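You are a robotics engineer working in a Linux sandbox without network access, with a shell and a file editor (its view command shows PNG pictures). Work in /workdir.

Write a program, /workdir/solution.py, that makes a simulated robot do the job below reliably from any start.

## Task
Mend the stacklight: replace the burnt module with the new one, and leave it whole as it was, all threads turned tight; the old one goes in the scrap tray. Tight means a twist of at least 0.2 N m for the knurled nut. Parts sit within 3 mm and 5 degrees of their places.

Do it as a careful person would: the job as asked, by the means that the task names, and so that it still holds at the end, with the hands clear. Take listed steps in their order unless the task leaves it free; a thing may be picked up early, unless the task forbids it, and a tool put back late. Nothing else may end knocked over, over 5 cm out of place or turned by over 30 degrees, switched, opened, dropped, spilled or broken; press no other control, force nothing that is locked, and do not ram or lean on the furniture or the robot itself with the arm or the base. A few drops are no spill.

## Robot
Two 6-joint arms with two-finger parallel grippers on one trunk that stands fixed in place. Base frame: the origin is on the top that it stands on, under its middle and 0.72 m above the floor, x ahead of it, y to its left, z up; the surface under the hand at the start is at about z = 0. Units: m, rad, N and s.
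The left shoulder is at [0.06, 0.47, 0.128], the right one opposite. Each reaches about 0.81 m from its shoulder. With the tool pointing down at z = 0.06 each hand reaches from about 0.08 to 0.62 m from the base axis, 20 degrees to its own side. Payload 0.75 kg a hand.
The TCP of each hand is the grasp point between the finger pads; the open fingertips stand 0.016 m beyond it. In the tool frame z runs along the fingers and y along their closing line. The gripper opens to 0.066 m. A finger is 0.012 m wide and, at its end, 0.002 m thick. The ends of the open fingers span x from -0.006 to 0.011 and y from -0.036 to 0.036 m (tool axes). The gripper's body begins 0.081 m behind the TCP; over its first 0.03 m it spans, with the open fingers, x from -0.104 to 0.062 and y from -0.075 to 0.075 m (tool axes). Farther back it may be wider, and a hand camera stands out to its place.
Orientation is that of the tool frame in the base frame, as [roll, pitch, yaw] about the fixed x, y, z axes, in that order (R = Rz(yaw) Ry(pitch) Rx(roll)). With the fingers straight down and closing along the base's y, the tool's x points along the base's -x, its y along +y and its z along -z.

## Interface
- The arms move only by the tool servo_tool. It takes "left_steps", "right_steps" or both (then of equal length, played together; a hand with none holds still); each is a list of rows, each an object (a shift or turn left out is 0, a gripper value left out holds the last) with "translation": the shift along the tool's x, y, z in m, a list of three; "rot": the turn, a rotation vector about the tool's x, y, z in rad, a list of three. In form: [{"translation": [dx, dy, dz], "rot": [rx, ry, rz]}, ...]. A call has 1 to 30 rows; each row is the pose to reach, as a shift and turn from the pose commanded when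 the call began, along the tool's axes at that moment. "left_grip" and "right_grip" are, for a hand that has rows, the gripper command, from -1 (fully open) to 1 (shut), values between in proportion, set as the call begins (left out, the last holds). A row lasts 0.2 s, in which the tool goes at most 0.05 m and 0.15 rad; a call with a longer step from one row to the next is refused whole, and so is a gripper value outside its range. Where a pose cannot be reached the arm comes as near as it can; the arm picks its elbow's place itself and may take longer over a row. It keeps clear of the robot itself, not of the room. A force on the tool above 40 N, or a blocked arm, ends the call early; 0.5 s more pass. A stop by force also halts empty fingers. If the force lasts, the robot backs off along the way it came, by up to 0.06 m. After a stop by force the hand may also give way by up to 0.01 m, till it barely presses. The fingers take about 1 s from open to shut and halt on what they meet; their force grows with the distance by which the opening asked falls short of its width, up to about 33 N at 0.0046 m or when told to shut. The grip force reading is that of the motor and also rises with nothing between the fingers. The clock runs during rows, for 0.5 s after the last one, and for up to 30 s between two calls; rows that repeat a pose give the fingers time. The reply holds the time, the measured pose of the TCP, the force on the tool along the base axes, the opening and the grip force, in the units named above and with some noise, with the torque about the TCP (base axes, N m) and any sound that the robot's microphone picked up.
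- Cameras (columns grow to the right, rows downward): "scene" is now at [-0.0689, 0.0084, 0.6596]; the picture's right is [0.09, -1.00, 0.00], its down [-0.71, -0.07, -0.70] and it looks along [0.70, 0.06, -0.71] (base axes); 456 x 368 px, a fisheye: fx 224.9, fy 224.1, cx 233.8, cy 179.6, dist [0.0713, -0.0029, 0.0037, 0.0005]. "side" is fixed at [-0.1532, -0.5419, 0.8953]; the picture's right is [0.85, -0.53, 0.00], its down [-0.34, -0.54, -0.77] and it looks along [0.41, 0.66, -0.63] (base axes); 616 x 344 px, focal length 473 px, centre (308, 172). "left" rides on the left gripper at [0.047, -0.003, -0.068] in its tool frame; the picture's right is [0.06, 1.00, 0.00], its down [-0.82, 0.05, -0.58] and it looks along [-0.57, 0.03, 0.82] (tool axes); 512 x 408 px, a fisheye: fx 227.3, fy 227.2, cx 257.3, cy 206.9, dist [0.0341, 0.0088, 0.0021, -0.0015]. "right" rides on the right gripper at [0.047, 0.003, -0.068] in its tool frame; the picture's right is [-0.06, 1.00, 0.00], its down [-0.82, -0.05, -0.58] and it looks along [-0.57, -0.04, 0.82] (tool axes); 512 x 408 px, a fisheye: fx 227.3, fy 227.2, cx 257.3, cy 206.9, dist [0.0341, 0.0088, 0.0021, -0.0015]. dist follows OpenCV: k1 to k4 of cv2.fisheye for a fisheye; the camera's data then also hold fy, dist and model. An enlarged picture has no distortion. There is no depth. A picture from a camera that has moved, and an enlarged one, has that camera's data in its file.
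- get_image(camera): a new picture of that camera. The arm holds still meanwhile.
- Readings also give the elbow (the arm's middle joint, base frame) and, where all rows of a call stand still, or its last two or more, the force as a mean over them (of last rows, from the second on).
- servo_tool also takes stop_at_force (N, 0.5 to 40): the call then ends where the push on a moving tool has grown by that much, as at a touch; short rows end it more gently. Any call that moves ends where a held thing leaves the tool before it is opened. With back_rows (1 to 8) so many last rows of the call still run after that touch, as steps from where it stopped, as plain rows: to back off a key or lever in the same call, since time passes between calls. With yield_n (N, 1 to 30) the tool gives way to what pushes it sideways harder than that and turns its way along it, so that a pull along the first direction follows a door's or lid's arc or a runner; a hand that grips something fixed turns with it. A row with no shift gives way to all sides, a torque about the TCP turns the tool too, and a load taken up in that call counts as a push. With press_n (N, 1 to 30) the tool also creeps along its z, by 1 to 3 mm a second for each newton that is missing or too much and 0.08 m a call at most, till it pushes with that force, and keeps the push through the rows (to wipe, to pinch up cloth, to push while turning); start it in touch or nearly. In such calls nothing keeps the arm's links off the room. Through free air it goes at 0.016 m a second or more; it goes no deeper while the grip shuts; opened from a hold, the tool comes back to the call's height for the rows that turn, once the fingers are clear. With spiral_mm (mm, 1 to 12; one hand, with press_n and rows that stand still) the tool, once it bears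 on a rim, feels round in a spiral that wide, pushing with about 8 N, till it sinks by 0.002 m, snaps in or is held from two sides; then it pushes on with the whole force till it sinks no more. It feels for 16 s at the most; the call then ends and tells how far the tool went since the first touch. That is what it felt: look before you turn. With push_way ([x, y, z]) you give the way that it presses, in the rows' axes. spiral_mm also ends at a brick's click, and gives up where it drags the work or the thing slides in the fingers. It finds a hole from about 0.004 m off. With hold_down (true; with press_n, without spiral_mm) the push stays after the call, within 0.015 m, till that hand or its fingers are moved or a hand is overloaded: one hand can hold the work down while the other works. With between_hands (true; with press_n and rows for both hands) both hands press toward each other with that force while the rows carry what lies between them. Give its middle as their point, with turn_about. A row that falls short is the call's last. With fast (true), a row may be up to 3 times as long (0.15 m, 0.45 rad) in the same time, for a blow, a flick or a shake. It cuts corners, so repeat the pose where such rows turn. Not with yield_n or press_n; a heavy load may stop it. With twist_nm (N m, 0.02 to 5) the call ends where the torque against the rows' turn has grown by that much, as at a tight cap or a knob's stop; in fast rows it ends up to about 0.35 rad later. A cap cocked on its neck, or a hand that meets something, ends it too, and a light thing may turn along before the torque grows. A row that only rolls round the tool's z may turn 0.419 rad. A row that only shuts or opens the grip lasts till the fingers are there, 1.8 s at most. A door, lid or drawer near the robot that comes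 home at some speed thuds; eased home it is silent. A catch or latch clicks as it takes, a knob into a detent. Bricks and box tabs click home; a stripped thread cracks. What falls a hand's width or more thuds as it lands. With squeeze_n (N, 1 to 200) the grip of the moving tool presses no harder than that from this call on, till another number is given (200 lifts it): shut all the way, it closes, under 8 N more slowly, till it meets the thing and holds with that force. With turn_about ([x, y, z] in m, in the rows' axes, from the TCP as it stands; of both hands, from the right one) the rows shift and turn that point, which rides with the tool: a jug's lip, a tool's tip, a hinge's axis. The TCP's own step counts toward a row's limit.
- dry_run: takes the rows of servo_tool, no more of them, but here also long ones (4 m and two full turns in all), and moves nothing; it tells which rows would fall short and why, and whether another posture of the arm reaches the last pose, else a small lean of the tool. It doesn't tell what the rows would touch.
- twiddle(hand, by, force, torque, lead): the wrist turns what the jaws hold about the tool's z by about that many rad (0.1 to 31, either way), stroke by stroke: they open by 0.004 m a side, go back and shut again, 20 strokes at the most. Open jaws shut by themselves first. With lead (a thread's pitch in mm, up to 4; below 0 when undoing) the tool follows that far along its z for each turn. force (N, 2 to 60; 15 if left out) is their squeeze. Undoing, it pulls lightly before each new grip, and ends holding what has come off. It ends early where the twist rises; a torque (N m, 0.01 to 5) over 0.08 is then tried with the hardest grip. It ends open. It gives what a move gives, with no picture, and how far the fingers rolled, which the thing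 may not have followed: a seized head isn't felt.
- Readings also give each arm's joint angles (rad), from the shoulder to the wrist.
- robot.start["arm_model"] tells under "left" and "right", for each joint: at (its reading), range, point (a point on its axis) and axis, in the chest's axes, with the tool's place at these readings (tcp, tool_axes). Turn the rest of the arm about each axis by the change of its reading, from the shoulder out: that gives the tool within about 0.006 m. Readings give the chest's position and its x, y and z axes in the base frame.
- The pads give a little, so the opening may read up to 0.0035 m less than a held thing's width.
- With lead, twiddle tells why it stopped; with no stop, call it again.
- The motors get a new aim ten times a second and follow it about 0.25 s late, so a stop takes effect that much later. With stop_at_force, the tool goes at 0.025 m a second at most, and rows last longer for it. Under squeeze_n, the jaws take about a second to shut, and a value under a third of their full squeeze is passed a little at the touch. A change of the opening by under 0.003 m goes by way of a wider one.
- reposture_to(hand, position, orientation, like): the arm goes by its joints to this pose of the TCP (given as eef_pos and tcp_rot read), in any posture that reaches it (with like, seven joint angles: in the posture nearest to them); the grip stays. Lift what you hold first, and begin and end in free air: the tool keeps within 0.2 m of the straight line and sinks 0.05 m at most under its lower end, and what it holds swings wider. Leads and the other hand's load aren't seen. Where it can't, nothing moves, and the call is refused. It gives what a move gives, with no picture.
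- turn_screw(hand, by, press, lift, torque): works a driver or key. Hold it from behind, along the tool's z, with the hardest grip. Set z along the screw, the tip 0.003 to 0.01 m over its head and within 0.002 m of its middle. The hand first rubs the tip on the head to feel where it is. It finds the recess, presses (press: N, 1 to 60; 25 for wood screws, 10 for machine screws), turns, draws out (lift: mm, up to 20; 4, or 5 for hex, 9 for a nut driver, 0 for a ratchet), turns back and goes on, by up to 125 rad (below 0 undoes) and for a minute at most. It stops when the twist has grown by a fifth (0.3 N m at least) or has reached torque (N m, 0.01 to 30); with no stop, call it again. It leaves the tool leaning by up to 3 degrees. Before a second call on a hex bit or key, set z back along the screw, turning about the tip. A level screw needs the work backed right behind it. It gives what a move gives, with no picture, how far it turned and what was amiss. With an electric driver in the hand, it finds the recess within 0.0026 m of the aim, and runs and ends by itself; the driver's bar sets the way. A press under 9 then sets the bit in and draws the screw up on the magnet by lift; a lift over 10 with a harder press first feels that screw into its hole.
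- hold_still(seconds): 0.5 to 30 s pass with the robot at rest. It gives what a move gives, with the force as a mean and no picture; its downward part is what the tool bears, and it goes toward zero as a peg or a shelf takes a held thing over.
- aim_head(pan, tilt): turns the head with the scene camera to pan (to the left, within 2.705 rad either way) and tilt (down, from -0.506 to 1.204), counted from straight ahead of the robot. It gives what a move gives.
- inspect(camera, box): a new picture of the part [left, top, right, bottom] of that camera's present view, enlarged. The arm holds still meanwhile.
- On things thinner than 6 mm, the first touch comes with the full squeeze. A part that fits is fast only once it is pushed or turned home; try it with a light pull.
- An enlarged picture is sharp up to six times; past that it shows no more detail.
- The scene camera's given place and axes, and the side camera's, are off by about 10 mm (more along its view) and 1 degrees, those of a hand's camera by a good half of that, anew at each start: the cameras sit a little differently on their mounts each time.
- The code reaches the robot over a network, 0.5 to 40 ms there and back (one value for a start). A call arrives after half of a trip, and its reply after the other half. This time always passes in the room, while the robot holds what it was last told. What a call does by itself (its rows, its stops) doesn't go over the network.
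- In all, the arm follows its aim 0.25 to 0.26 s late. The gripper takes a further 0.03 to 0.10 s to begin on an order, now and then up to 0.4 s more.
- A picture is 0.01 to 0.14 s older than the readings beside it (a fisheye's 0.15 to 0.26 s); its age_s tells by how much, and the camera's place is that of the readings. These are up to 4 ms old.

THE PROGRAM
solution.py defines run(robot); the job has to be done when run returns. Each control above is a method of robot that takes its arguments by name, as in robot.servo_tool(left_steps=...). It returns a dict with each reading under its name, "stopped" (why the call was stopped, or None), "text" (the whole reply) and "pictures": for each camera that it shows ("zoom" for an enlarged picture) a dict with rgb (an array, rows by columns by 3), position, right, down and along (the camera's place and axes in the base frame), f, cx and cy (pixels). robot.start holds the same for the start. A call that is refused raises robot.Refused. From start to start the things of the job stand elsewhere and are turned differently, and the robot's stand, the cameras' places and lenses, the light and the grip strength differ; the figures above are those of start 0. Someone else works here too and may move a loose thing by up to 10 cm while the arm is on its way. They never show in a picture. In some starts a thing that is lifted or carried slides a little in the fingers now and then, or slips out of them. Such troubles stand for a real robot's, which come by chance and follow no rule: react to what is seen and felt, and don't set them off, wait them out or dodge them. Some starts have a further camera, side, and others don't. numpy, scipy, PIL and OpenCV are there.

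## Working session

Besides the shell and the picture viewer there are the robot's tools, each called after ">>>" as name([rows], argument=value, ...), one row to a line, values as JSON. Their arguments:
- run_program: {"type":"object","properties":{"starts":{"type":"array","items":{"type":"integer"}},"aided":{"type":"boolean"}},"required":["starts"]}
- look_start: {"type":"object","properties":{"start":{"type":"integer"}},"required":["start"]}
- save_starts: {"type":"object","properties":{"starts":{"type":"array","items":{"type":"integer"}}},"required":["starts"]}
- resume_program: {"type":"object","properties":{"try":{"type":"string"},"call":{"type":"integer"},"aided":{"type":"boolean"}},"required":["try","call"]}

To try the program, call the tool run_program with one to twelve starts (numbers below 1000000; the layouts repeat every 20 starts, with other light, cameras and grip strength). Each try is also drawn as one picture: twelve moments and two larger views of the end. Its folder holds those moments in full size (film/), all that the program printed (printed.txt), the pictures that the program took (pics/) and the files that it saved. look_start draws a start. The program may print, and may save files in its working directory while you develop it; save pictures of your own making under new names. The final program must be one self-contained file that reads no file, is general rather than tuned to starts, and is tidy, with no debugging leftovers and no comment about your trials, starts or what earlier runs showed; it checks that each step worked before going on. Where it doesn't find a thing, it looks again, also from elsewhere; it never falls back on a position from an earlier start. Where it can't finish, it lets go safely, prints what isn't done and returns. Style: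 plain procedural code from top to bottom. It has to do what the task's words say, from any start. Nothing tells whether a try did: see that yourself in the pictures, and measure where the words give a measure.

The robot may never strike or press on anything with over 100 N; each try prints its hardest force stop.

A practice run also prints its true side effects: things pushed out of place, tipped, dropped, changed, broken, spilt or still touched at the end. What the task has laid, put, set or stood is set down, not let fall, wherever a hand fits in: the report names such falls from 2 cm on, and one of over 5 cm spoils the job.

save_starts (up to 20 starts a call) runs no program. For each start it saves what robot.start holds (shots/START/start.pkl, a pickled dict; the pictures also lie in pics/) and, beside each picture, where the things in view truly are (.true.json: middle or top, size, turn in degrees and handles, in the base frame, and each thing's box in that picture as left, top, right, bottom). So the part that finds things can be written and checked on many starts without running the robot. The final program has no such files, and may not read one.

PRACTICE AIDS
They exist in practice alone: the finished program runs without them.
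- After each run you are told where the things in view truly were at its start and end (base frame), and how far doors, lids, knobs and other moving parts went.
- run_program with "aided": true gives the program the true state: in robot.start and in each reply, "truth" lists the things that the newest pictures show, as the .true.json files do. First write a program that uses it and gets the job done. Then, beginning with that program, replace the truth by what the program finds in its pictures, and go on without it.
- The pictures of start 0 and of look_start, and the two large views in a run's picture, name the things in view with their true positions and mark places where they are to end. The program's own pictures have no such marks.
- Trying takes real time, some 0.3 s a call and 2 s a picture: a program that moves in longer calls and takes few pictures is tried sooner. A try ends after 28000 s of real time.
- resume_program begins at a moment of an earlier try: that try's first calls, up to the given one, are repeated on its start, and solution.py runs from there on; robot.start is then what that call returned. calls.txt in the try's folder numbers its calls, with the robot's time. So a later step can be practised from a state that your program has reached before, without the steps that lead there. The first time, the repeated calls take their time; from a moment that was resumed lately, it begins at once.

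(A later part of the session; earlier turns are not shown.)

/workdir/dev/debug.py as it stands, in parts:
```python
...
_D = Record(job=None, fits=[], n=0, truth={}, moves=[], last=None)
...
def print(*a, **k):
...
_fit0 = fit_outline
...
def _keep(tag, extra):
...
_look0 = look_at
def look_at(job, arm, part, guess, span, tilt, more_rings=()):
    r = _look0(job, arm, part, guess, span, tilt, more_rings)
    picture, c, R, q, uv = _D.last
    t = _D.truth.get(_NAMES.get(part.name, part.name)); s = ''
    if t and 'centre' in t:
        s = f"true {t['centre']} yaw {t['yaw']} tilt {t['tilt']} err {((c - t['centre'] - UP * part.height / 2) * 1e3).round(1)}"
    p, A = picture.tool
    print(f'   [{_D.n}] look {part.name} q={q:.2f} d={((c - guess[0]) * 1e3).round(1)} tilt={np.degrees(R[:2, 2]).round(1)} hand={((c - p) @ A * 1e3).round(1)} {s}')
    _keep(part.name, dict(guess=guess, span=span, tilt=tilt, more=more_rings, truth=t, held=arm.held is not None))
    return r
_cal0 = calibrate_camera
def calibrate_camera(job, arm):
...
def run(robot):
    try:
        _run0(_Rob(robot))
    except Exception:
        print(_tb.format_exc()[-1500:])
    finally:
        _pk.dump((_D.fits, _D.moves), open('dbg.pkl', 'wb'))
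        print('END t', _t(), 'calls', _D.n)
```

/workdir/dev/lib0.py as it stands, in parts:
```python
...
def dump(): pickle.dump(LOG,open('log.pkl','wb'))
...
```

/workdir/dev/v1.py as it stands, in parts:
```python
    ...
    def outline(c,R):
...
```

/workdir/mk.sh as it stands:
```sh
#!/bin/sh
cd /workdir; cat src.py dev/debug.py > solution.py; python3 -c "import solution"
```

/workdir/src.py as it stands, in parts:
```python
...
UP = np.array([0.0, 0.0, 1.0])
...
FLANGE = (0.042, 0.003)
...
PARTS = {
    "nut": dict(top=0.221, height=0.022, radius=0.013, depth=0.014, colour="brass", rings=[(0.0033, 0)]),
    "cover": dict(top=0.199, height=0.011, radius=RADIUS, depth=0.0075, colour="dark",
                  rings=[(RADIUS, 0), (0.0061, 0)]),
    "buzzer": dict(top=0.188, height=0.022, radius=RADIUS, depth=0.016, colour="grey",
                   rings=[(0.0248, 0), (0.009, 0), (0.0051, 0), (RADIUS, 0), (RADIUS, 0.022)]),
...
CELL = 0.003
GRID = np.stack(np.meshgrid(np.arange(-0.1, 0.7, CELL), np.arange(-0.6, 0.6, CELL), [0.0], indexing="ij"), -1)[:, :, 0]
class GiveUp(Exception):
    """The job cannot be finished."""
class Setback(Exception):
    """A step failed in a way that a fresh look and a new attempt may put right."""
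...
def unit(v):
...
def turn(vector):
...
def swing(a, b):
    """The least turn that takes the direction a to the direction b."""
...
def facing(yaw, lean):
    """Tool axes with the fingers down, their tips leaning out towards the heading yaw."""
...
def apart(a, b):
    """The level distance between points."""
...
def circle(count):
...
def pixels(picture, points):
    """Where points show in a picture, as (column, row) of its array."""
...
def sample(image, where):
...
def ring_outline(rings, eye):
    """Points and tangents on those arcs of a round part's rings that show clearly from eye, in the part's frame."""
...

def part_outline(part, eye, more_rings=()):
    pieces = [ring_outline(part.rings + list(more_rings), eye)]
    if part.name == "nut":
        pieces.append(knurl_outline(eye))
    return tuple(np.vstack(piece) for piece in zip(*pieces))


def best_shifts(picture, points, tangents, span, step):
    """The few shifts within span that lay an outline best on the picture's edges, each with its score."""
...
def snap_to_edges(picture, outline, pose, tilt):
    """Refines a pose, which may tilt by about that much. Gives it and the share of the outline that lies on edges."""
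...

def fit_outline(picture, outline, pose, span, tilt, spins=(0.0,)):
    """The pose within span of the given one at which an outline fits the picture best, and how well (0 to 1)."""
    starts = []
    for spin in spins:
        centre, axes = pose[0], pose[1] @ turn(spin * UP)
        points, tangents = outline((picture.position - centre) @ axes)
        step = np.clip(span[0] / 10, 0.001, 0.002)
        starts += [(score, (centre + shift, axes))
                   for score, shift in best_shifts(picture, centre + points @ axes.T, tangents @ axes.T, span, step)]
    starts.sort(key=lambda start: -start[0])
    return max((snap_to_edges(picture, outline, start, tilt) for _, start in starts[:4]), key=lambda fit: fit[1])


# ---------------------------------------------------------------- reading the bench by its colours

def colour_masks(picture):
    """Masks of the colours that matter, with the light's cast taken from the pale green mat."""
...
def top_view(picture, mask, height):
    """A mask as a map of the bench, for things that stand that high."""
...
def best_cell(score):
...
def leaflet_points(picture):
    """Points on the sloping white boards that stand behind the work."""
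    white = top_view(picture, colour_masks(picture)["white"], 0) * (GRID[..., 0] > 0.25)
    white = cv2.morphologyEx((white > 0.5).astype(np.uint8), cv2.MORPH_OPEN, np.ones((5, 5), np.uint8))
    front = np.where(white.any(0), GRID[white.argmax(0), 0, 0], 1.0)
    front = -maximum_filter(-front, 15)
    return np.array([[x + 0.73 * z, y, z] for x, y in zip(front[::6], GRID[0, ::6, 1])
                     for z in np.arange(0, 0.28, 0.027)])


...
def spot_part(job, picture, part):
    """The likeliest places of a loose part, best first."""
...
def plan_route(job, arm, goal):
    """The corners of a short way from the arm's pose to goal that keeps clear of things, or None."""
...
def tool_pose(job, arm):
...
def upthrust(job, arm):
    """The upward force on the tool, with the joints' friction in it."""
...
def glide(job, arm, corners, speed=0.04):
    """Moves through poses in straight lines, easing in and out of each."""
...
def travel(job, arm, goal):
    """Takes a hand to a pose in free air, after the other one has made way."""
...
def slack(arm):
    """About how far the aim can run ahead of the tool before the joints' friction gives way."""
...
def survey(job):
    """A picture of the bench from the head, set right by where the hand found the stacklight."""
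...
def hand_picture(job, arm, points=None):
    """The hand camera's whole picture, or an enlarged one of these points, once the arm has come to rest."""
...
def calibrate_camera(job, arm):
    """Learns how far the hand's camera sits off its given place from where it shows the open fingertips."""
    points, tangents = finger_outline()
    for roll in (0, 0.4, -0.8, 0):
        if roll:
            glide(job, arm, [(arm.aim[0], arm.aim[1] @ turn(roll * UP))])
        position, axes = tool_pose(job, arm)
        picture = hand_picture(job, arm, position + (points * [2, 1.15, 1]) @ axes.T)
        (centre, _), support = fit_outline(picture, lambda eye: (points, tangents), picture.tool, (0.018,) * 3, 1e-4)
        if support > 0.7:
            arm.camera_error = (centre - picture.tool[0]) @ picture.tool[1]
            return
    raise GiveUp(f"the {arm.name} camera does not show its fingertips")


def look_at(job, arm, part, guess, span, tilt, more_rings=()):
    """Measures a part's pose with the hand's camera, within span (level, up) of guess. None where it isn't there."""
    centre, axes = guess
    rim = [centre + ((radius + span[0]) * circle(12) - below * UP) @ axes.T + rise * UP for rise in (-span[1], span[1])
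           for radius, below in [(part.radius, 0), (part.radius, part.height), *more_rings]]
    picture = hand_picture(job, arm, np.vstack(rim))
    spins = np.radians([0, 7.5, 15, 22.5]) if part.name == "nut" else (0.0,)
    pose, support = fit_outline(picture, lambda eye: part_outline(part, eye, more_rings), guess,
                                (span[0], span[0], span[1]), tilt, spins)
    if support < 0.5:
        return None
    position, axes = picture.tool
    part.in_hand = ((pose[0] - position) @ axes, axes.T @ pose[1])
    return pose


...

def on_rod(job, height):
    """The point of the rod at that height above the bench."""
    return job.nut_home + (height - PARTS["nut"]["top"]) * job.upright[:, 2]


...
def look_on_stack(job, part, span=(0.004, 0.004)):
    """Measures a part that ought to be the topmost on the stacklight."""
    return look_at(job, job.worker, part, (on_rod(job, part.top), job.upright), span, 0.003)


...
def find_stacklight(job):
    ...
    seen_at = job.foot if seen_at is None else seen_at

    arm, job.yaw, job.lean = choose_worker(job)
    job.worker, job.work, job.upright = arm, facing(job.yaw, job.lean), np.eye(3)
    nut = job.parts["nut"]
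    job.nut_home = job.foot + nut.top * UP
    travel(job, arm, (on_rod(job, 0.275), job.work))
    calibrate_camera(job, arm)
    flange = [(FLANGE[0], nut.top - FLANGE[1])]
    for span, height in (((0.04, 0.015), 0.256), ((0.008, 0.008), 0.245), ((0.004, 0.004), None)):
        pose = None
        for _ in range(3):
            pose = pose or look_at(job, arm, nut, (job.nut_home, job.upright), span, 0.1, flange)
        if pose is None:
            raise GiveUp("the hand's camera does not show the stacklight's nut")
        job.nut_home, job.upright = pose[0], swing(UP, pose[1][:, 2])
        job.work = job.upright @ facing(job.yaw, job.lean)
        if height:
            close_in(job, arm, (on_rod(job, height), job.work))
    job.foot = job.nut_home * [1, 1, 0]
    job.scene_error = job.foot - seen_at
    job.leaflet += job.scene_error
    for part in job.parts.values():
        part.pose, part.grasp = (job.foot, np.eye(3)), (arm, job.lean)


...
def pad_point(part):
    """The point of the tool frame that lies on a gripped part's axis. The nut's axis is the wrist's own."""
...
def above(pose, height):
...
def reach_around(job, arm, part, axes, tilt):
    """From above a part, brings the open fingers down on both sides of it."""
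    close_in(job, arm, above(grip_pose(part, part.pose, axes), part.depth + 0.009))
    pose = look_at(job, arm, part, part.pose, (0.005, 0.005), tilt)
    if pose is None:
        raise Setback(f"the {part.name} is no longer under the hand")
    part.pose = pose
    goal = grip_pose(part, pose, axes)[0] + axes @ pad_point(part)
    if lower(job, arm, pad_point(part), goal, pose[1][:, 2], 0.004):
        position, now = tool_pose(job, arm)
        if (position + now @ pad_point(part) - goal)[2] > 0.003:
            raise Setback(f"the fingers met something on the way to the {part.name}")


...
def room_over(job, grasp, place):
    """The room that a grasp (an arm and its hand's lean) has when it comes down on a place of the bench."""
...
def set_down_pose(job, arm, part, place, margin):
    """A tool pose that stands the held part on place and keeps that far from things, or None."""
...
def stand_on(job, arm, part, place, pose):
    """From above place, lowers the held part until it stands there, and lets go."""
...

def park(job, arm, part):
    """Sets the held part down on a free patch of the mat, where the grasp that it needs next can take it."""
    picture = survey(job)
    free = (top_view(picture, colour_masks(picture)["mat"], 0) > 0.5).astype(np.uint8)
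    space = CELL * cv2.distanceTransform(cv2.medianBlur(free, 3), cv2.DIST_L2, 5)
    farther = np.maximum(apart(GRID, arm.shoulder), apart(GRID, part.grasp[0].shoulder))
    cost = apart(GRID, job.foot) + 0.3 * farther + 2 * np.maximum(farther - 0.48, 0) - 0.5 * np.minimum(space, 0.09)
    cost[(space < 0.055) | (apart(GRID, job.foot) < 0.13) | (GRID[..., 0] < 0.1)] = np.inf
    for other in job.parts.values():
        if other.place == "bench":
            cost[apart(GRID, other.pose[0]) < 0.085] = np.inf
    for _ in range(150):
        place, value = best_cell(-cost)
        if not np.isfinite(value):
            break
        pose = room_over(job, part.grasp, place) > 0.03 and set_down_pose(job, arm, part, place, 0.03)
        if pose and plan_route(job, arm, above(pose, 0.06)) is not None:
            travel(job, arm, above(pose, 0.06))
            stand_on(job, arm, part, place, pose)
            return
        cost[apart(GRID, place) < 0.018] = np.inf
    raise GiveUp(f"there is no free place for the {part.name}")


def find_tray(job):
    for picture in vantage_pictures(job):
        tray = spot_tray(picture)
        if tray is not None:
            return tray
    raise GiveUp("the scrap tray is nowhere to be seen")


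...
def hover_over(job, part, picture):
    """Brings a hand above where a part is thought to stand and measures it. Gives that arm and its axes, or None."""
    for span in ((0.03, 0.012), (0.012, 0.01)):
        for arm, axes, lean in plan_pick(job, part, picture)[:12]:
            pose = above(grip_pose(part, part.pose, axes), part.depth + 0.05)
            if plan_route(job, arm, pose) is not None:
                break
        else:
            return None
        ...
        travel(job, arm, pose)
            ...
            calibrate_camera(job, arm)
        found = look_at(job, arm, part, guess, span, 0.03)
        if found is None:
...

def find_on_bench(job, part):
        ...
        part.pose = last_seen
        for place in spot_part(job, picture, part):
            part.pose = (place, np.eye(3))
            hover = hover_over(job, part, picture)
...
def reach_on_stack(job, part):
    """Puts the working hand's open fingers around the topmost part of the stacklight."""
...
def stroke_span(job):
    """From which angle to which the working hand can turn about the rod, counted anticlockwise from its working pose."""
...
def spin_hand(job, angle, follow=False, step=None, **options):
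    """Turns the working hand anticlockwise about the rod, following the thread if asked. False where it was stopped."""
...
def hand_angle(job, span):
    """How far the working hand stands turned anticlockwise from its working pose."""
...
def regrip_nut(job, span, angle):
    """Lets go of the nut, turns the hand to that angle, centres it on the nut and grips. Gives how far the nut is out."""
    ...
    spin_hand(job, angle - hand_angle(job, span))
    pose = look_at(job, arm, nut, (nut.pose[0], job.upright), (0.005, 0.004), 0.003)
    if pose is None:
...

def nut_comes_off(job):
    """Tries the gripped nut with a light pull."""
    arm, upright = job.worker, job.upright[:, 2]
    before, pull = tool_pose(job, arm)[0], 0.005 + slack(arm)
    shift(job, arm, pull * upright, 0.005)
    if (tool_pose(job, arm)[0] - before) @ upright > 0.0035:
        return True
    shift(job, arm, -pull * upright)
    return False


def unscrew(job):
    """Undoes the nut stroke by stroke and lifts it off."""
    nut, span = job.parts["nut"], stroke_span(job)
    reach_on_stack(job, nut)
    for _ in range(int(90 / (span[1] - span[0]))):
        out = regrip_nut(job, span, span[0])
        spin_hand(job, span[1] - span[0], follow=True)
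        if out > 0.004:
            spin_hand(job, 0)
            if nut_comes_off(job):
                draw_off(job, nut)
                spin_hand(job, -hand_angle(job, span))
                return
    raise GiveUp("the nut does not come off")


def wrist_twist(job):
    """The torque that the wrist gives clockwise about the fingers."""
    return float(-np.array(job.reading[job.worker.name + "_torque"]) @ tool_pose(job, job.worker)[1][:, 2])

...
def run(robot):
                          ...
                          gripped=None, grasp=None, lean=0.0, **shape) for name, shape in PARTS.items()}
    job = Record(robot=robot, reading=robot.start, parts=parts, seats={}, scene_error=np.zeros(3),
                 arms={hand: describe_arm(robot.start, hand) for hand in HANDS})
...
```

```bash
cd /workdir && python3 - <<'E'
s=open('src.py').read()
def rep(a,b,n=1):
    global s
    assert s.count(a)==n,(a,s.count(a))
    s=s.replace(a,b)
def between(a,b,new):
    global s
    i=s.index(a); j=s.index(b,i); s=s[:i]+new+s[j:]
# leaflets: only white regions that reach the far end of the map
rep('''    front = np.where(white.any(0)''','''    labels = cv2.connectedComponents(white)[1]
    white = np.isin(labels, labels[-12:]) & (labels > 0)
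    front = np.where(white.any(0)''')
# fits from several starting poses
between('def fit_outline(','# ---------------------------------------------------------------- reading the bench','''def fit_outline(picture, outline, guesses, span, tilt):
    """The pose within span of one of the guesses at which an outline fits the picture best, and how well (0 to 1)."""
    starts, step = [], np.clip(span[0] / 10, 0.001, 0.002)
    for centre, axes in guesses:
        points, tangents = outline((picture.position - centre) @ axes)
        starts += [(score / len(points), (centre + shift, axes))
                   for score, shift in best_shifts(picture, centre + points @ axes.T, tangents @ axes.T, span, step)]
    starts.sort(key=lambda start: -start[0])
    fits = [snap_to_edges(picture, outline, start, tilt) for _, start in starts[:4 + len(guesses) // 2]]
    return max(fits, key=lambda fit: fit[1])


''')
rep('''def part_outline(part, eye, more_rings=()):
    pieces = [ring_outline(part.rings + list(more_rings), eye)]''','''def part_outline(part, eye):
    pieces = [ring_outline(part.rings, eye)]''')
rep("picture.tool, (0.018,) * 3, 1e-4)","[picture.tool], (0.026,) * 3, 1e-4)")
between('def look_at(','def on_rod(','''def face_colour(picture, pose):
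    """The name of the colour that a part's top face shows."""
    face, hub = (np.log(8 + np.median(sample(picture.rgb, pixels(picture, pose[0] + points @ pose[1].T)), axis=(0, 1)))
                 for points in (np.multiply.outer(radii, circle(24)) for radii in ([0.013, 0.02], [0.0065, 0.0075])))
    red, blue = face[0] - face[1], face[2] - face[1]
    if red > 0.8 or red < -0.25:
        return "red" if red > 0 else "green"
    if blue < -0.3:
        return "yellow" if blue < -0.8 else "brass"
    return "grey" if face[1] - hub[1] > 0.17 else "dark"


def look_at(job, arm, part, guesses, span, tilt):
    """Measures a part's pose with the hand's camera, within span (level, up) of a guess. None where it isn't there."""
    centre, axes = guesses[0]
    rim = [centre + ((part.radius + span[0]) * circle(12) - below * UP) @ axes.T + rise * UP
           for rise in (-span[1], span[1]) for below in (0, part.height)]
    picture = hand_picture(job, arm, np.vstack(rim))
    if part.name == "nut":
        guesses = [(centre, axes @ turn(spin * UP)) for centre, axes in guesses for spin in np.radians([0, 7.5, 15, 22.5])]
    pose, support = fit_outline(picture, lambda eye: part_outline(part, eye), guesses, (span[0], span[0], span[1]), tilt)
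    if support < 0.5 or (part.name != "nut" and arm.held is None and face_colour(picture, pose) != part.colour):
        return None
    position, axes = picture.tool
    part.in_hand = ((pose[0] - position) @ axes, axes.T @ pose[1])
    return pose


def look_in_hand(job, arm):
    """Measures anew how the held part sits between the fingers, where it may have slid or swivelled."""
    part = arm.held
    position, axes = tool_pose(job, arm)
    centre, part_axes = part.in_hand
    for span, swivels in (((0.004, 0.005), [0]), ((0.009, 0.012), [0, -0.2, 0.2, -0.4, 0.4, -0.6, 0.6])):
        guesses = [(position + axes @ (pad_point(part) + swivel @ (centre * [1, 0, 1] - pad_point(part))),
                    axes @ swivel @ part_axes) for swivel in (turn([0, angle, 0]) for angle in swivels)]
        if look_at(job, arm, part, guesses, span, 0.03 if len(swivels) == 1 else 0.1):
            return
    raise Setback(f"the {part.name} does not show properly in the hand")


def measure_upright(job, arm):
    """The rod's direction, from the stacklight's flange to its nut."""
    below = PARTS["nut"]["top"] - FLANGE[1]
    for _ in range(3):
        picture = hand_picture(job, arm, job.nut_home - below * UP + (FLANGE[0] + 0.03) * circle(12))
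        (centre, axes), support = fit_outline(picture, lambda eye: ring_outline([(FLANGE[0], below)], eye),
                                              [(job.nut_home, np.eye(3))], (0.03, 0.03, 0.002), 1e-3)
        if support > 0.55:
            return swing(UP, unit(job.nut_home - centre + below * axes[:, 2]))
    raise GiveUp("the hand's camera does not show the stacklight's foot")


''')
rep("part, (on_rod(job, part.top), job.upright), span, 0.003)","part, [(on_rod(job, part.top), job.upright)], span, 0.003)")
between('    flange = [(FLANGE[0]','        if height:','''    for span, height in (((0.04, 0.015), 0.256), ((0.008, 0.008), 0.245), ((0.004, 0.004), None)):
        pose = None
        for _ in range(3):
            pose = pose or look_at(job, arm, nut, [(job.nut_home, job.upright)], span, 0.05 if height == 0.256 else 0.003)
        if pose is None:
            raise GiveUp("the hand's camera does not show the stacklight's nut")
        job.nut_home = pose[0]
        job.upright = measure_upright(job, arm)
        job.work = job.upright @ facing(job.yaw, job.lean)
''')
rep("look_at(job, arm, part, part.pose, (0.005","look_at(job, arm, part, [part.pose], (0.005")
rep("look_at(job, arm, part, guess, span, 0.03)","look_at(job, arm, part, [guess], span, 0.03)")
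rep("look_at(job, arm, nut, (nut.pose[0], job.upright), (0.005","look_at(job, arm, nut, [(nut.pose[0], job.upright)], (0.005")
# go first to where the part was left
rep('''        for place in spot_part(job, picture, part):
''','''        places = spot_part(job, picture, part)
        if part.place == "bench" and not any(apart(place, last_seen[0]) < 0.025 for place in places[:1]):
            places.insert(0, last_seen[0])
        part.place = "unknown"
        for place in places:
''')
# park: keep the shared zone free, look again with the arm out of the way
between('def park(','def find_tray(','''def free_places(job, arm, part, picture):
    """Free patches of the mat, best first: near the stacklight, and off the middle unless the other arm is to come."""
    free = (top_view(picture, colour_masks(picture)["mat"], 0) > 0.5).astype(np.uint8)
    space = CELL * cv2.distanceTransform(cv2.medianBlur(free, 3), cv2.DIST_L2, 5)
    for other in job.parts.values():
        if other.place == "bench":
            space = np.minimum(space, apart(GRID, other.pose[0]) - other.radius)
    farther = np.maximum(apart(GRID, arm.shoulder), apart(GRID, part.grasp[0].shoulder))
    cost = apart(GRID, job.foot) + 0.6 * farther + 2 * np.maximum(farther - 0.48, 0) - 1.5 * np.minimum(space, 0.075)
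    cost[(space < 0.048) | (apart(GRID, job.foot) < 0.11) | (GRID[..., 0] < 0.1) | (farther > 0.62)] = np.inf
    while np.isfinite(cost.min()):
        place, _ = best_cell(-cost)
        cost[apart(GRID, place) < 0.018] = np.inf
        yield place


def park(job, arm, part):
    """Sets the held part down on a free patch of the mat, where the grasp that it needs next can take it."""
    for margin in (0.03, 0.03, 0.015):
        for place in free_places(job, arm, part, survey(job)):
            pose = room_over(job, part.grasp, place) > margin and set_down_pose(job, arm, part, place, margin)
            if pose and plan_route(job, arm, above(pose, 0.06)) is not None:
                travel(job, arm, above(pose, 0.06))
                stand_on(job, arm, part, place, pose)
                return
        travel(job, arm, arm.home)
    raise GiveUp(f"there is no free place for the {part.name}")


''')
# pull test by force, after enough turns
between('def nut_comes_off(','def wrist_twist(','''def nut_comes_off(job):
    """Tries the gripped nut with a light pull."""
    arm, upright = job.worker, job.upright[:, 2]
    before, pulled = tool_pose(job, arm)[0], 0.0
    while pulled < 0.005 + slack(arm) and upthrust(job, arm) > -16:
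        shift(job, arm, 0.0025 * upright)
        pulled += 0.0025
        if (tool_pose(job, arm)[0] - before) @ upright > 0.0035:
            return True
    shift(job, arm, -pulled * upright)
    return False


def unscrew(job):
    """Undoes the nut stroke by stroke and lifts it off."""
    nut, span = job.parts["nut"], stroke_span(job)
    reach_on_stack(job, nut)
    while job.undone < 14 * 2 * np.pi:
        regrip_nut(job, span, span[0])
        spin_hand(job, span[1] - span[0], follow=True)
        job.undone += span[1] - span[0]
        if job.undone > 5.5 * 2 * np.pi:
            if nut_comes_off(job):
                draw_off(job, nut)
                spin_hand(job, -hand_angle(job, span))
                return
    raise GiveUp("the nut does not come off")


''')
rep("seats={}, ","seats={}, undone=0.0, ")
open('src.py','w').write(s)

s=open('dev/debug.py').read()
rep('''def fit_outline(picture, outline, pose, span, tilt, spins=(0.0,)):
    out = _fit0(picture, outline, pose, span, tilt, spins)''','''def fit_outline(picture, outline, *a):
    out = _fit0(picture, outline, *a)''')
rep('''def look_at(job, arm, part, guess, span, tilt, more_rings=()):
    r = _look0(job, arm, part, guess, span, tilt, more_rings)
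''','''def look_at(job, arm, part, guesses, span, tilt):
    r = _look0(job, arm, part, guesses, span, tilt); guess = guesses[0]; more_rings = ()
''')
rep("q={q:.2f} d=","q={q:.2f}{'' if r else ' REJECT'} d=")
rep("_cal0 = calibrate_camera","""_up0 = measure_upright
def measure_upright(job, arm):
    r = _up0(job, arm); print('   upright', np.degrees(r[:2, 2]).round(2), round(_D.last[3], 2)); _keep('flange', {}); return r
_cal0 = calibrate_camera""")
rep("        _pk.dump((_D.fits","        if _D.job: _D.job.robot = None; _D.job.reading = dict(_D.job.reading); _pk.dump(_D.job, open('job.pkl', 'wb'))\n        _pk.dump((_D.fits")
open('dev/debug.py','w').write(s)
E
./mk.sh; cat >> solution.py <<'E'

_draw0 = draw_off
def draw_off(job, part):
    _draw0(job, part)
    arm, other = job.worker, job.arms['right']
    back = arm.aim
    glide(job, other, [(np.array([0.28, -0.2, 0.3]), facing(np.pi / 2, 0.95))])
    glide(job, arm, [(back[0] + [0, 0, 0.03], job.work), (np.array([0.28, 0.0, 0.37]), facing(-1.2, 1.5))])
    job.robot.hold_still(seconds=1)
    p, A = tool_pose(job, arm)
    pic = hand_picture(job, other, p + 0.02 * A[:, 2] + 0.05 * np.vstack([np.eye(3), -np.eye(3)]))
    cv2.imwrite(f'under_{part.name}.png', pic.rgb[..., ::-1])
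    glide(job, arm, [(back[0] + [0, 0, 0.03], job.work), back])
    glide(job, other, [other.home])
    if part.name == 'red module': raise GiveUp('enough')
_un0 = unscrew
def unscrew(job):
    if job.foot[0] > 0.29: return _un0(job)
    nut, span = job.parts["nut"], stroke_span(job)
    reach_on_stack(job, nut)
    for k in range(2):
        regrip_nut(job, span, span[1])
        for i in range(60):
            spin_hand(job, -0.08); wrist_twist(job)
            if 'crack' in job.reading['text'] or 'sound' in job.reading['text']: print('SOUND', job.reading['text'][-200:])
        print('stroke')
    regrip_nut(job, span, span[1])
    raise GiveUp('enough')
E
```

```text
(no output)
```

>>> run_program(starts=[8,5], aided=true)

```text
start 8: the program ran to its end; ended at 319 s after 216 calls; force stops 0; side effects: tw red is still touched; picture: runs/022_start8/film.png
truly, at the start (base frame, m): green module middle [0.316, 0.24, 0.086], turned -90.0 degrees; new module middle [0.184, 0.086, 0.016], turned -101.0 degrees; red module middle [0.316, 0.24, 0.15], turned -90.0 degrees; buzzer module middle [0.316, 0.24, 0.177], turned -90.0 degrees; stacklight cover middle [0.316, 0.24, 0.193], turned -90.0 degrees; knurled nut middle [0.316, 0.24, 0.21], turned -90.0 degrees; burnt module middle [0.316, 0.24, 0.118], turned -90.0 degrees; scrap tray top [0.391, 0.085, 0.004], turned -90.0 degrees; thumb nut middle [0.266, -0.33, 0.011], turned -90.0 degrees; flanged bush middle [0.291, -0.248, 0.018], turned -90.0 degrees; flanged bush middle [0.291, -0.192, 0.018], turned -90.0 degrees; socket middle [0.066, 0.18, 0.014], turned -96.0 degrees; gear set leaflet middle [0.665, -0.39, 0.133], turned -90.0 degrees
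truly, at the end (base frame, m): green module middle [0.316, 0.24, 0.086], turned -90.0 degrees; new module middle [0.184, 0.086, 0.016], turned -101.0 degrees; red module middle [0.321, 0.231, 0.247], turned -90.0 degrees; buzzer module middle [0.352, 0.394, 0.011], turned -85.0 degrees; stacklight cover middle [0.252, 0.413, 0.006], turned -79.0 degrees; knurled nut middle [0.151, 0.258, 0.011], turned 130.0 degrees; burnt module middle [0.316, 0.24, 0.118], turned -90.0 degrees; scrap tray top [0.391, 0.085, 0.004], turned -90.0 degrees; scrap tray middle [0.391, 0.085, 0.018], turned -90.0 degrees; stacklight leaflet middle [0.586, 0.147, 0.133], turned -89.0 degrees; thumb nut middle [0.266, -0.33, 0.011], turned -90.0 degrees; socket middle [0.066, 0.18, 0.014], turned -96.0 degrees; flanged bush middle [0.291, -0.248, 0.018], turned -90.0 degrees; flanged bush middle [0.291, -0.08, 0.018], turned -90.0 degrees; flanged bush middle [0.291, -0.192, 0.018], turned -90.0 degrees; flanged bush middle [0.291, -0.136, 0.018], turned -90.0 degrees
<216> Stopped: enough. Not done: [('red module', 'bench'), ('burnt module', 'tray'), ('new module', 'stack'), ('red module', 'stack'), ('buzzer', 'stack'), ('cover', 'stack'), ('nut', 'stack')]
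<216> END t 318.7 calls 216

start 5: the program ran to its end; ended at 310 s after 335 calls; force stops 0; side effects: tw nut is still touched; picture: runs/022_start5/film.png
truly, at the start (base frame, m): green module middle [0.266, 0.24, 0.086], turned -90.0 degrees; new module middle [0.17, 0.055, 0.016], turned 20.0 degrees; red module middle [0.266, 0.24, 0.15], turned -90.0 degrees; buzzer module middle [0.266, 0.24, 0.177], turned -90.0 degrees; stacklight cover middle [0.266, 0.24, 0.193], turned -90.0 degrees; knurled nut middle [0.266, 0.24, 0.21], turned -90.0 degrees; burnt module middle [0.266, 0.24, 0.118], turned -90.0 degrees; scrap tray top [0.317, 0.122, 0.004], turned 180.0 degrees; thumb nut middle [0.216, -0.33, 0.011], turned -90.0 degrees; flanged bush middle [0.241, -0.248, 0.018], turned -90.0 degrees; stacklight leaflet middle [0.546, 0.359, 0.133], turned -96.0 degrees; gear set leaflet middle [0.615, -0.39, 0.133], turned -90.0 degrees; scrap tray middle [0.317, 0.122, 0.018], turned 180.0 degrees; flanged bush middle [0.241, -0.192, 0.018], turned -90.0 degrees; ring gear middle [0.386, -0.17, 0.012], turned -90.0 degrees
truly, at the end (base frame, m): green module middle [0.266, 0.24, 0.086], turned -90.0 degrees; new module middle [0.17, 0.055, 0.016], turned 20.0 degrees; red module middle [0.266, 0.24, 0.15], turned -90.0 degrees; buzzer module middle [0.266, 0.24, 0.177], turned -90.0 degrees; stacklight cover middle [0.266, 0.24, 0.193], turned -90.0 degrees; knurled nut middle [0.266, 0.24, 0.21], turned -133.0 degrees; burnt module middle [0.266, 0.24, 0.118], turned -90.0 degrees; scrap tray top [0.317, 0.122, 0.004], turned 180.0 degrees; scrap tray middle [0.317, 0.122, 0.018], turned 180.0 degrees; socket middle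 [0.016, 0.18, 0.014], turned -96.0 degrees; stacklight leaflet middle [0.546, 0.359, 0.133], turned -96.0 degrees; thumb nut middle [0.216, -0.33, 0.011], turned -90.0 degrees; flanged bush middle [0.241, -0.08, 0.018], turned -90.0 degrees; flanged bush middle [0.241, -0.248, 0.018], turned -90.0 degrees; gear set leaflet middle [0.615, -0.39, 0.133], turned -90.0 degrees; flanged bush middle [0.241, -0.192, 0.018], turned -90.0 degrees
<65> Setback: the nut left the fingers.
<109> Setback: the nut left the fingers.
<156> Setback: the nut left the fingers.
<199> Setback: the nut left the fingers.
<243> Setback: the nut left the fingers.
<289> Setback: the nut left the fingers.
<335> Setback: the nut left the fingers.
<335> Stopped: the nut left the fingers. Not done: [('nut', 'bench'), ('cover', 'bench'), ('buzzer', 'bench'), ('red module', 'bench'), ('burnt module', 'tray'), ('new module', 'stack'), ('red module', 'stack'), ('buzzer', 'stack'), ('cover', 'stack'), ('nut', 'stack')]
<335> END t 309.7 calls 335
```

```bash
cd /workdir && sed -n 14,22p runs/022_start5/log.txt | cut -c1-900; python3 dev/moves.py runs/022_start5 30 66 | cut -c1-170 | awk 'NR%2==0'; python3 - <<'E'
import cv2,numpy as np,glob
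ims=[cv2.resize(cv2.imread(f),(400,400)) for f in sorted(glob.glob('runs/022_start8/under*'))]
cv2.imwrite('dev/m.png',np.vstack([np.hstack(ims[:2]),np.hstack(ims[2:])]))
E
```

```text
   [26] look nut q=0.77 d=[-0.2  0.1 -0.5] tilt=[2.3 0.3] hand=[-0.9 -1.  34. ] true [0.266, 0.24, 0.21] yaw -90.0 tilt 0 err [-2.7  1.  -1.8]
   [29] look nut q=0.76 d=[ 0.1 -0.1  0.3] tilt=[2.3 0.3] hand=[ 1.4 -0.1 28.2] true [0.266, 0.24, 0.21] yaw -90.0 tilt 0 err [-2.6  0.8 -1.5]
   [30-36] lower f0=4.7 lead=0.0 off=[-0.  -0.4 -0.4] F=[2.8, -1.8, 3.7]
   [40] look nut q=0.71 d=[1.  0.7 1.7] tilt=[3.4 0.7] hand=[-0.8 -2.3 -0.3] true [0.266, 0.24, 0.21] yaw -90.0 tilt 0 err [-1.6  1.5  0.1]
tw[2.72:0.19] tw[2.64:0.26] tw[2.57:0.29] tw[2.50:0.36] tw[2.42:0.41] tw[2.34:0.42] tw[2.27:0.48] tw[2.19:0.53] tw[2.11:0.52] tw[2.02:0.40] tw[1.92:0.25] tw[1.84:0.27] tw[1.77:0.35] tw[1.67:0.09] tw[1.64:0.64] tw[1.52:0.21] tw[1.43:0.18] tw[1.36:0.22] tw[1.32:0.64] tw[1.19:0.12] tw[1.12:0.22] tw[1.05:0.27] Setback: the nut left the fingers.
[65] t=59.3 regain_footing nut
   [70] look nut q=0.76 d=[-0.5  0.2 -0.1] tilt=[2.3 0.1] hand=[-0.5 -0.1 34.5] true [0.266, 0.24, 0.21] yaw -120.0 tilt 0 err [-3.   1.1 -1.4]
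[70] t=66.2 stroke_span
   -> [-2.500000000000001, 3.0000000000000013]
31 31.4 l 1 cmd [-0.1  0.4 -4. ] got [-0.1  0.1 -5.1] p [264.2 240.5 238.3] F [ 3.  -2.6  4.6] Tz 0.02 q6 -0.223 w 0.0659 0.1 
33 32.9 l 1 cmd [-0.1 -0.3 -4. ] got [ 0.5 -0.7 -2.3] p [264.3 240.5 230.8] F [ 1.9 -2.5  4.5] Tz -0.02 q6 -0.225 w 0.0659 0.1 
35 34.4 l 1 cmd [-0.2 -0.  -4. ] got [ 0.   0.1 -3.5] p [263.7 241.  222.5] F [ 3.9 -4.3  4.3] Tz 0.01 q6 -0.225 w 0.0659 0.1 
37 36.2 l 1 cmd [0. 0. 0.] got [ 0.1  0.1 -0.2] p [263.5 240.6 220.9] F [-0.3  0.6  1.5] Tz 0.01 q6 -0.222 w 0.0378 0.0 grip -0.2
41 41.0 l 1 cmd [1.5 0.9 1.9] got [ 0.2  0.9 -0.1] p [263.1 241.5 220.7] F [-1.2  0.5 -1.6] Tz -0.01 q6 2.77 w 0.0378 0.0 
43 42.7 l 1 cmd [0. 0. 0.] got [0. 0. 0.] p [263.9 242.  220.8] F [-0.6 -0.2  0.2] Tz -0.19 q6 2.721 w 0.0244 33.1 
45 44.2 l 1 cmd [0. 0. 0.] got [0.  0.1 0. ] p [263.9 242.1 220.8] F [-1.   1.2 -0.1] Tz -0.29 q6 2.569 w 0.0244 32.1 
47 45.6 l 1 cmd [0. 0. 0.] got [0.  0.1 0. ] p [263.9 242.3 220.9] F [-1.6  1.6 -1. ] Tz -0.41 q6 2.421 w 0.0244 33.0 
49 47.4 l 1 cmd [0. 0. 0.] got [0. 0. 0.] p [263.9 242.5 220.9] F [-0.9  0.8  0.2] Tz -0.48 q6 2.269 w 0.0244 33.0 
51 48.9 l 1 cmd [0. 0. 0.] got [-0.2 -0.6  0. ] p [263.6 241.7 220.9] F [-0.2 -1.   0. ] Tz -0.52 q6 2.114 w 0.0244 32.9 
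53 50.4 l 1 cmd [0. 0. 0.] got [-0.9 -0.8  0. ] p [262.1 239.7 220.8] F [-0.9 -2.4 -0.2] Tz -0.25 q6 1.92 w 0.0242 33.1 
55 51.9 l 1 cmd [0. 0. 0.] got [-0.2 -0.7  0.1] p [260.8 238.5 221. ] F [-2.1 -3.1  0.1] Tz -0.35 q6 1.773 w 0.0242 32.3 
57 53.3 l 1 cmd [0. 0. 0.] got [-0.1  0.1  0. ] p [259.2 237.9 220.9] F [-2.9 -3.2 -0.8] Tz -0.64 q6 1.644 w 0.0236 32.9 
59 54.8 l 1 cmd [0. 0. 0.] got [-1.6  0.1  0. ] p [256.8 237.9 220.8] F [-6.1  1.2 -0.5] Tz -0.18 q6 1.433 w 0.0223 33.0 
61 56.3 l 1 cmd [0. 0. 0.] got [-0.4  0.   0. ] p [255.5 238.2 220.9] F [-9.9  1.4  0.7] Tz -0.64 q6 1.323 w 0.0214 33.2 
63 57.8 l 1 cmd [0. 0. 0.] got [-1.3  0.6  0.4] p [252.3 239.4 221.1] F [-12.    5.7   2.8] Tz -0.22 q6 1.119 w 0.019 32.5 
65 59.3 l 1 cmd [0. 0. 0.] got [-1.   0.7  0.2] p [250.4 240.8 221.2] F [-13.4   9.7   4.3] Tz -0.25 q6 0.965 w 0.0174 32.8 
```

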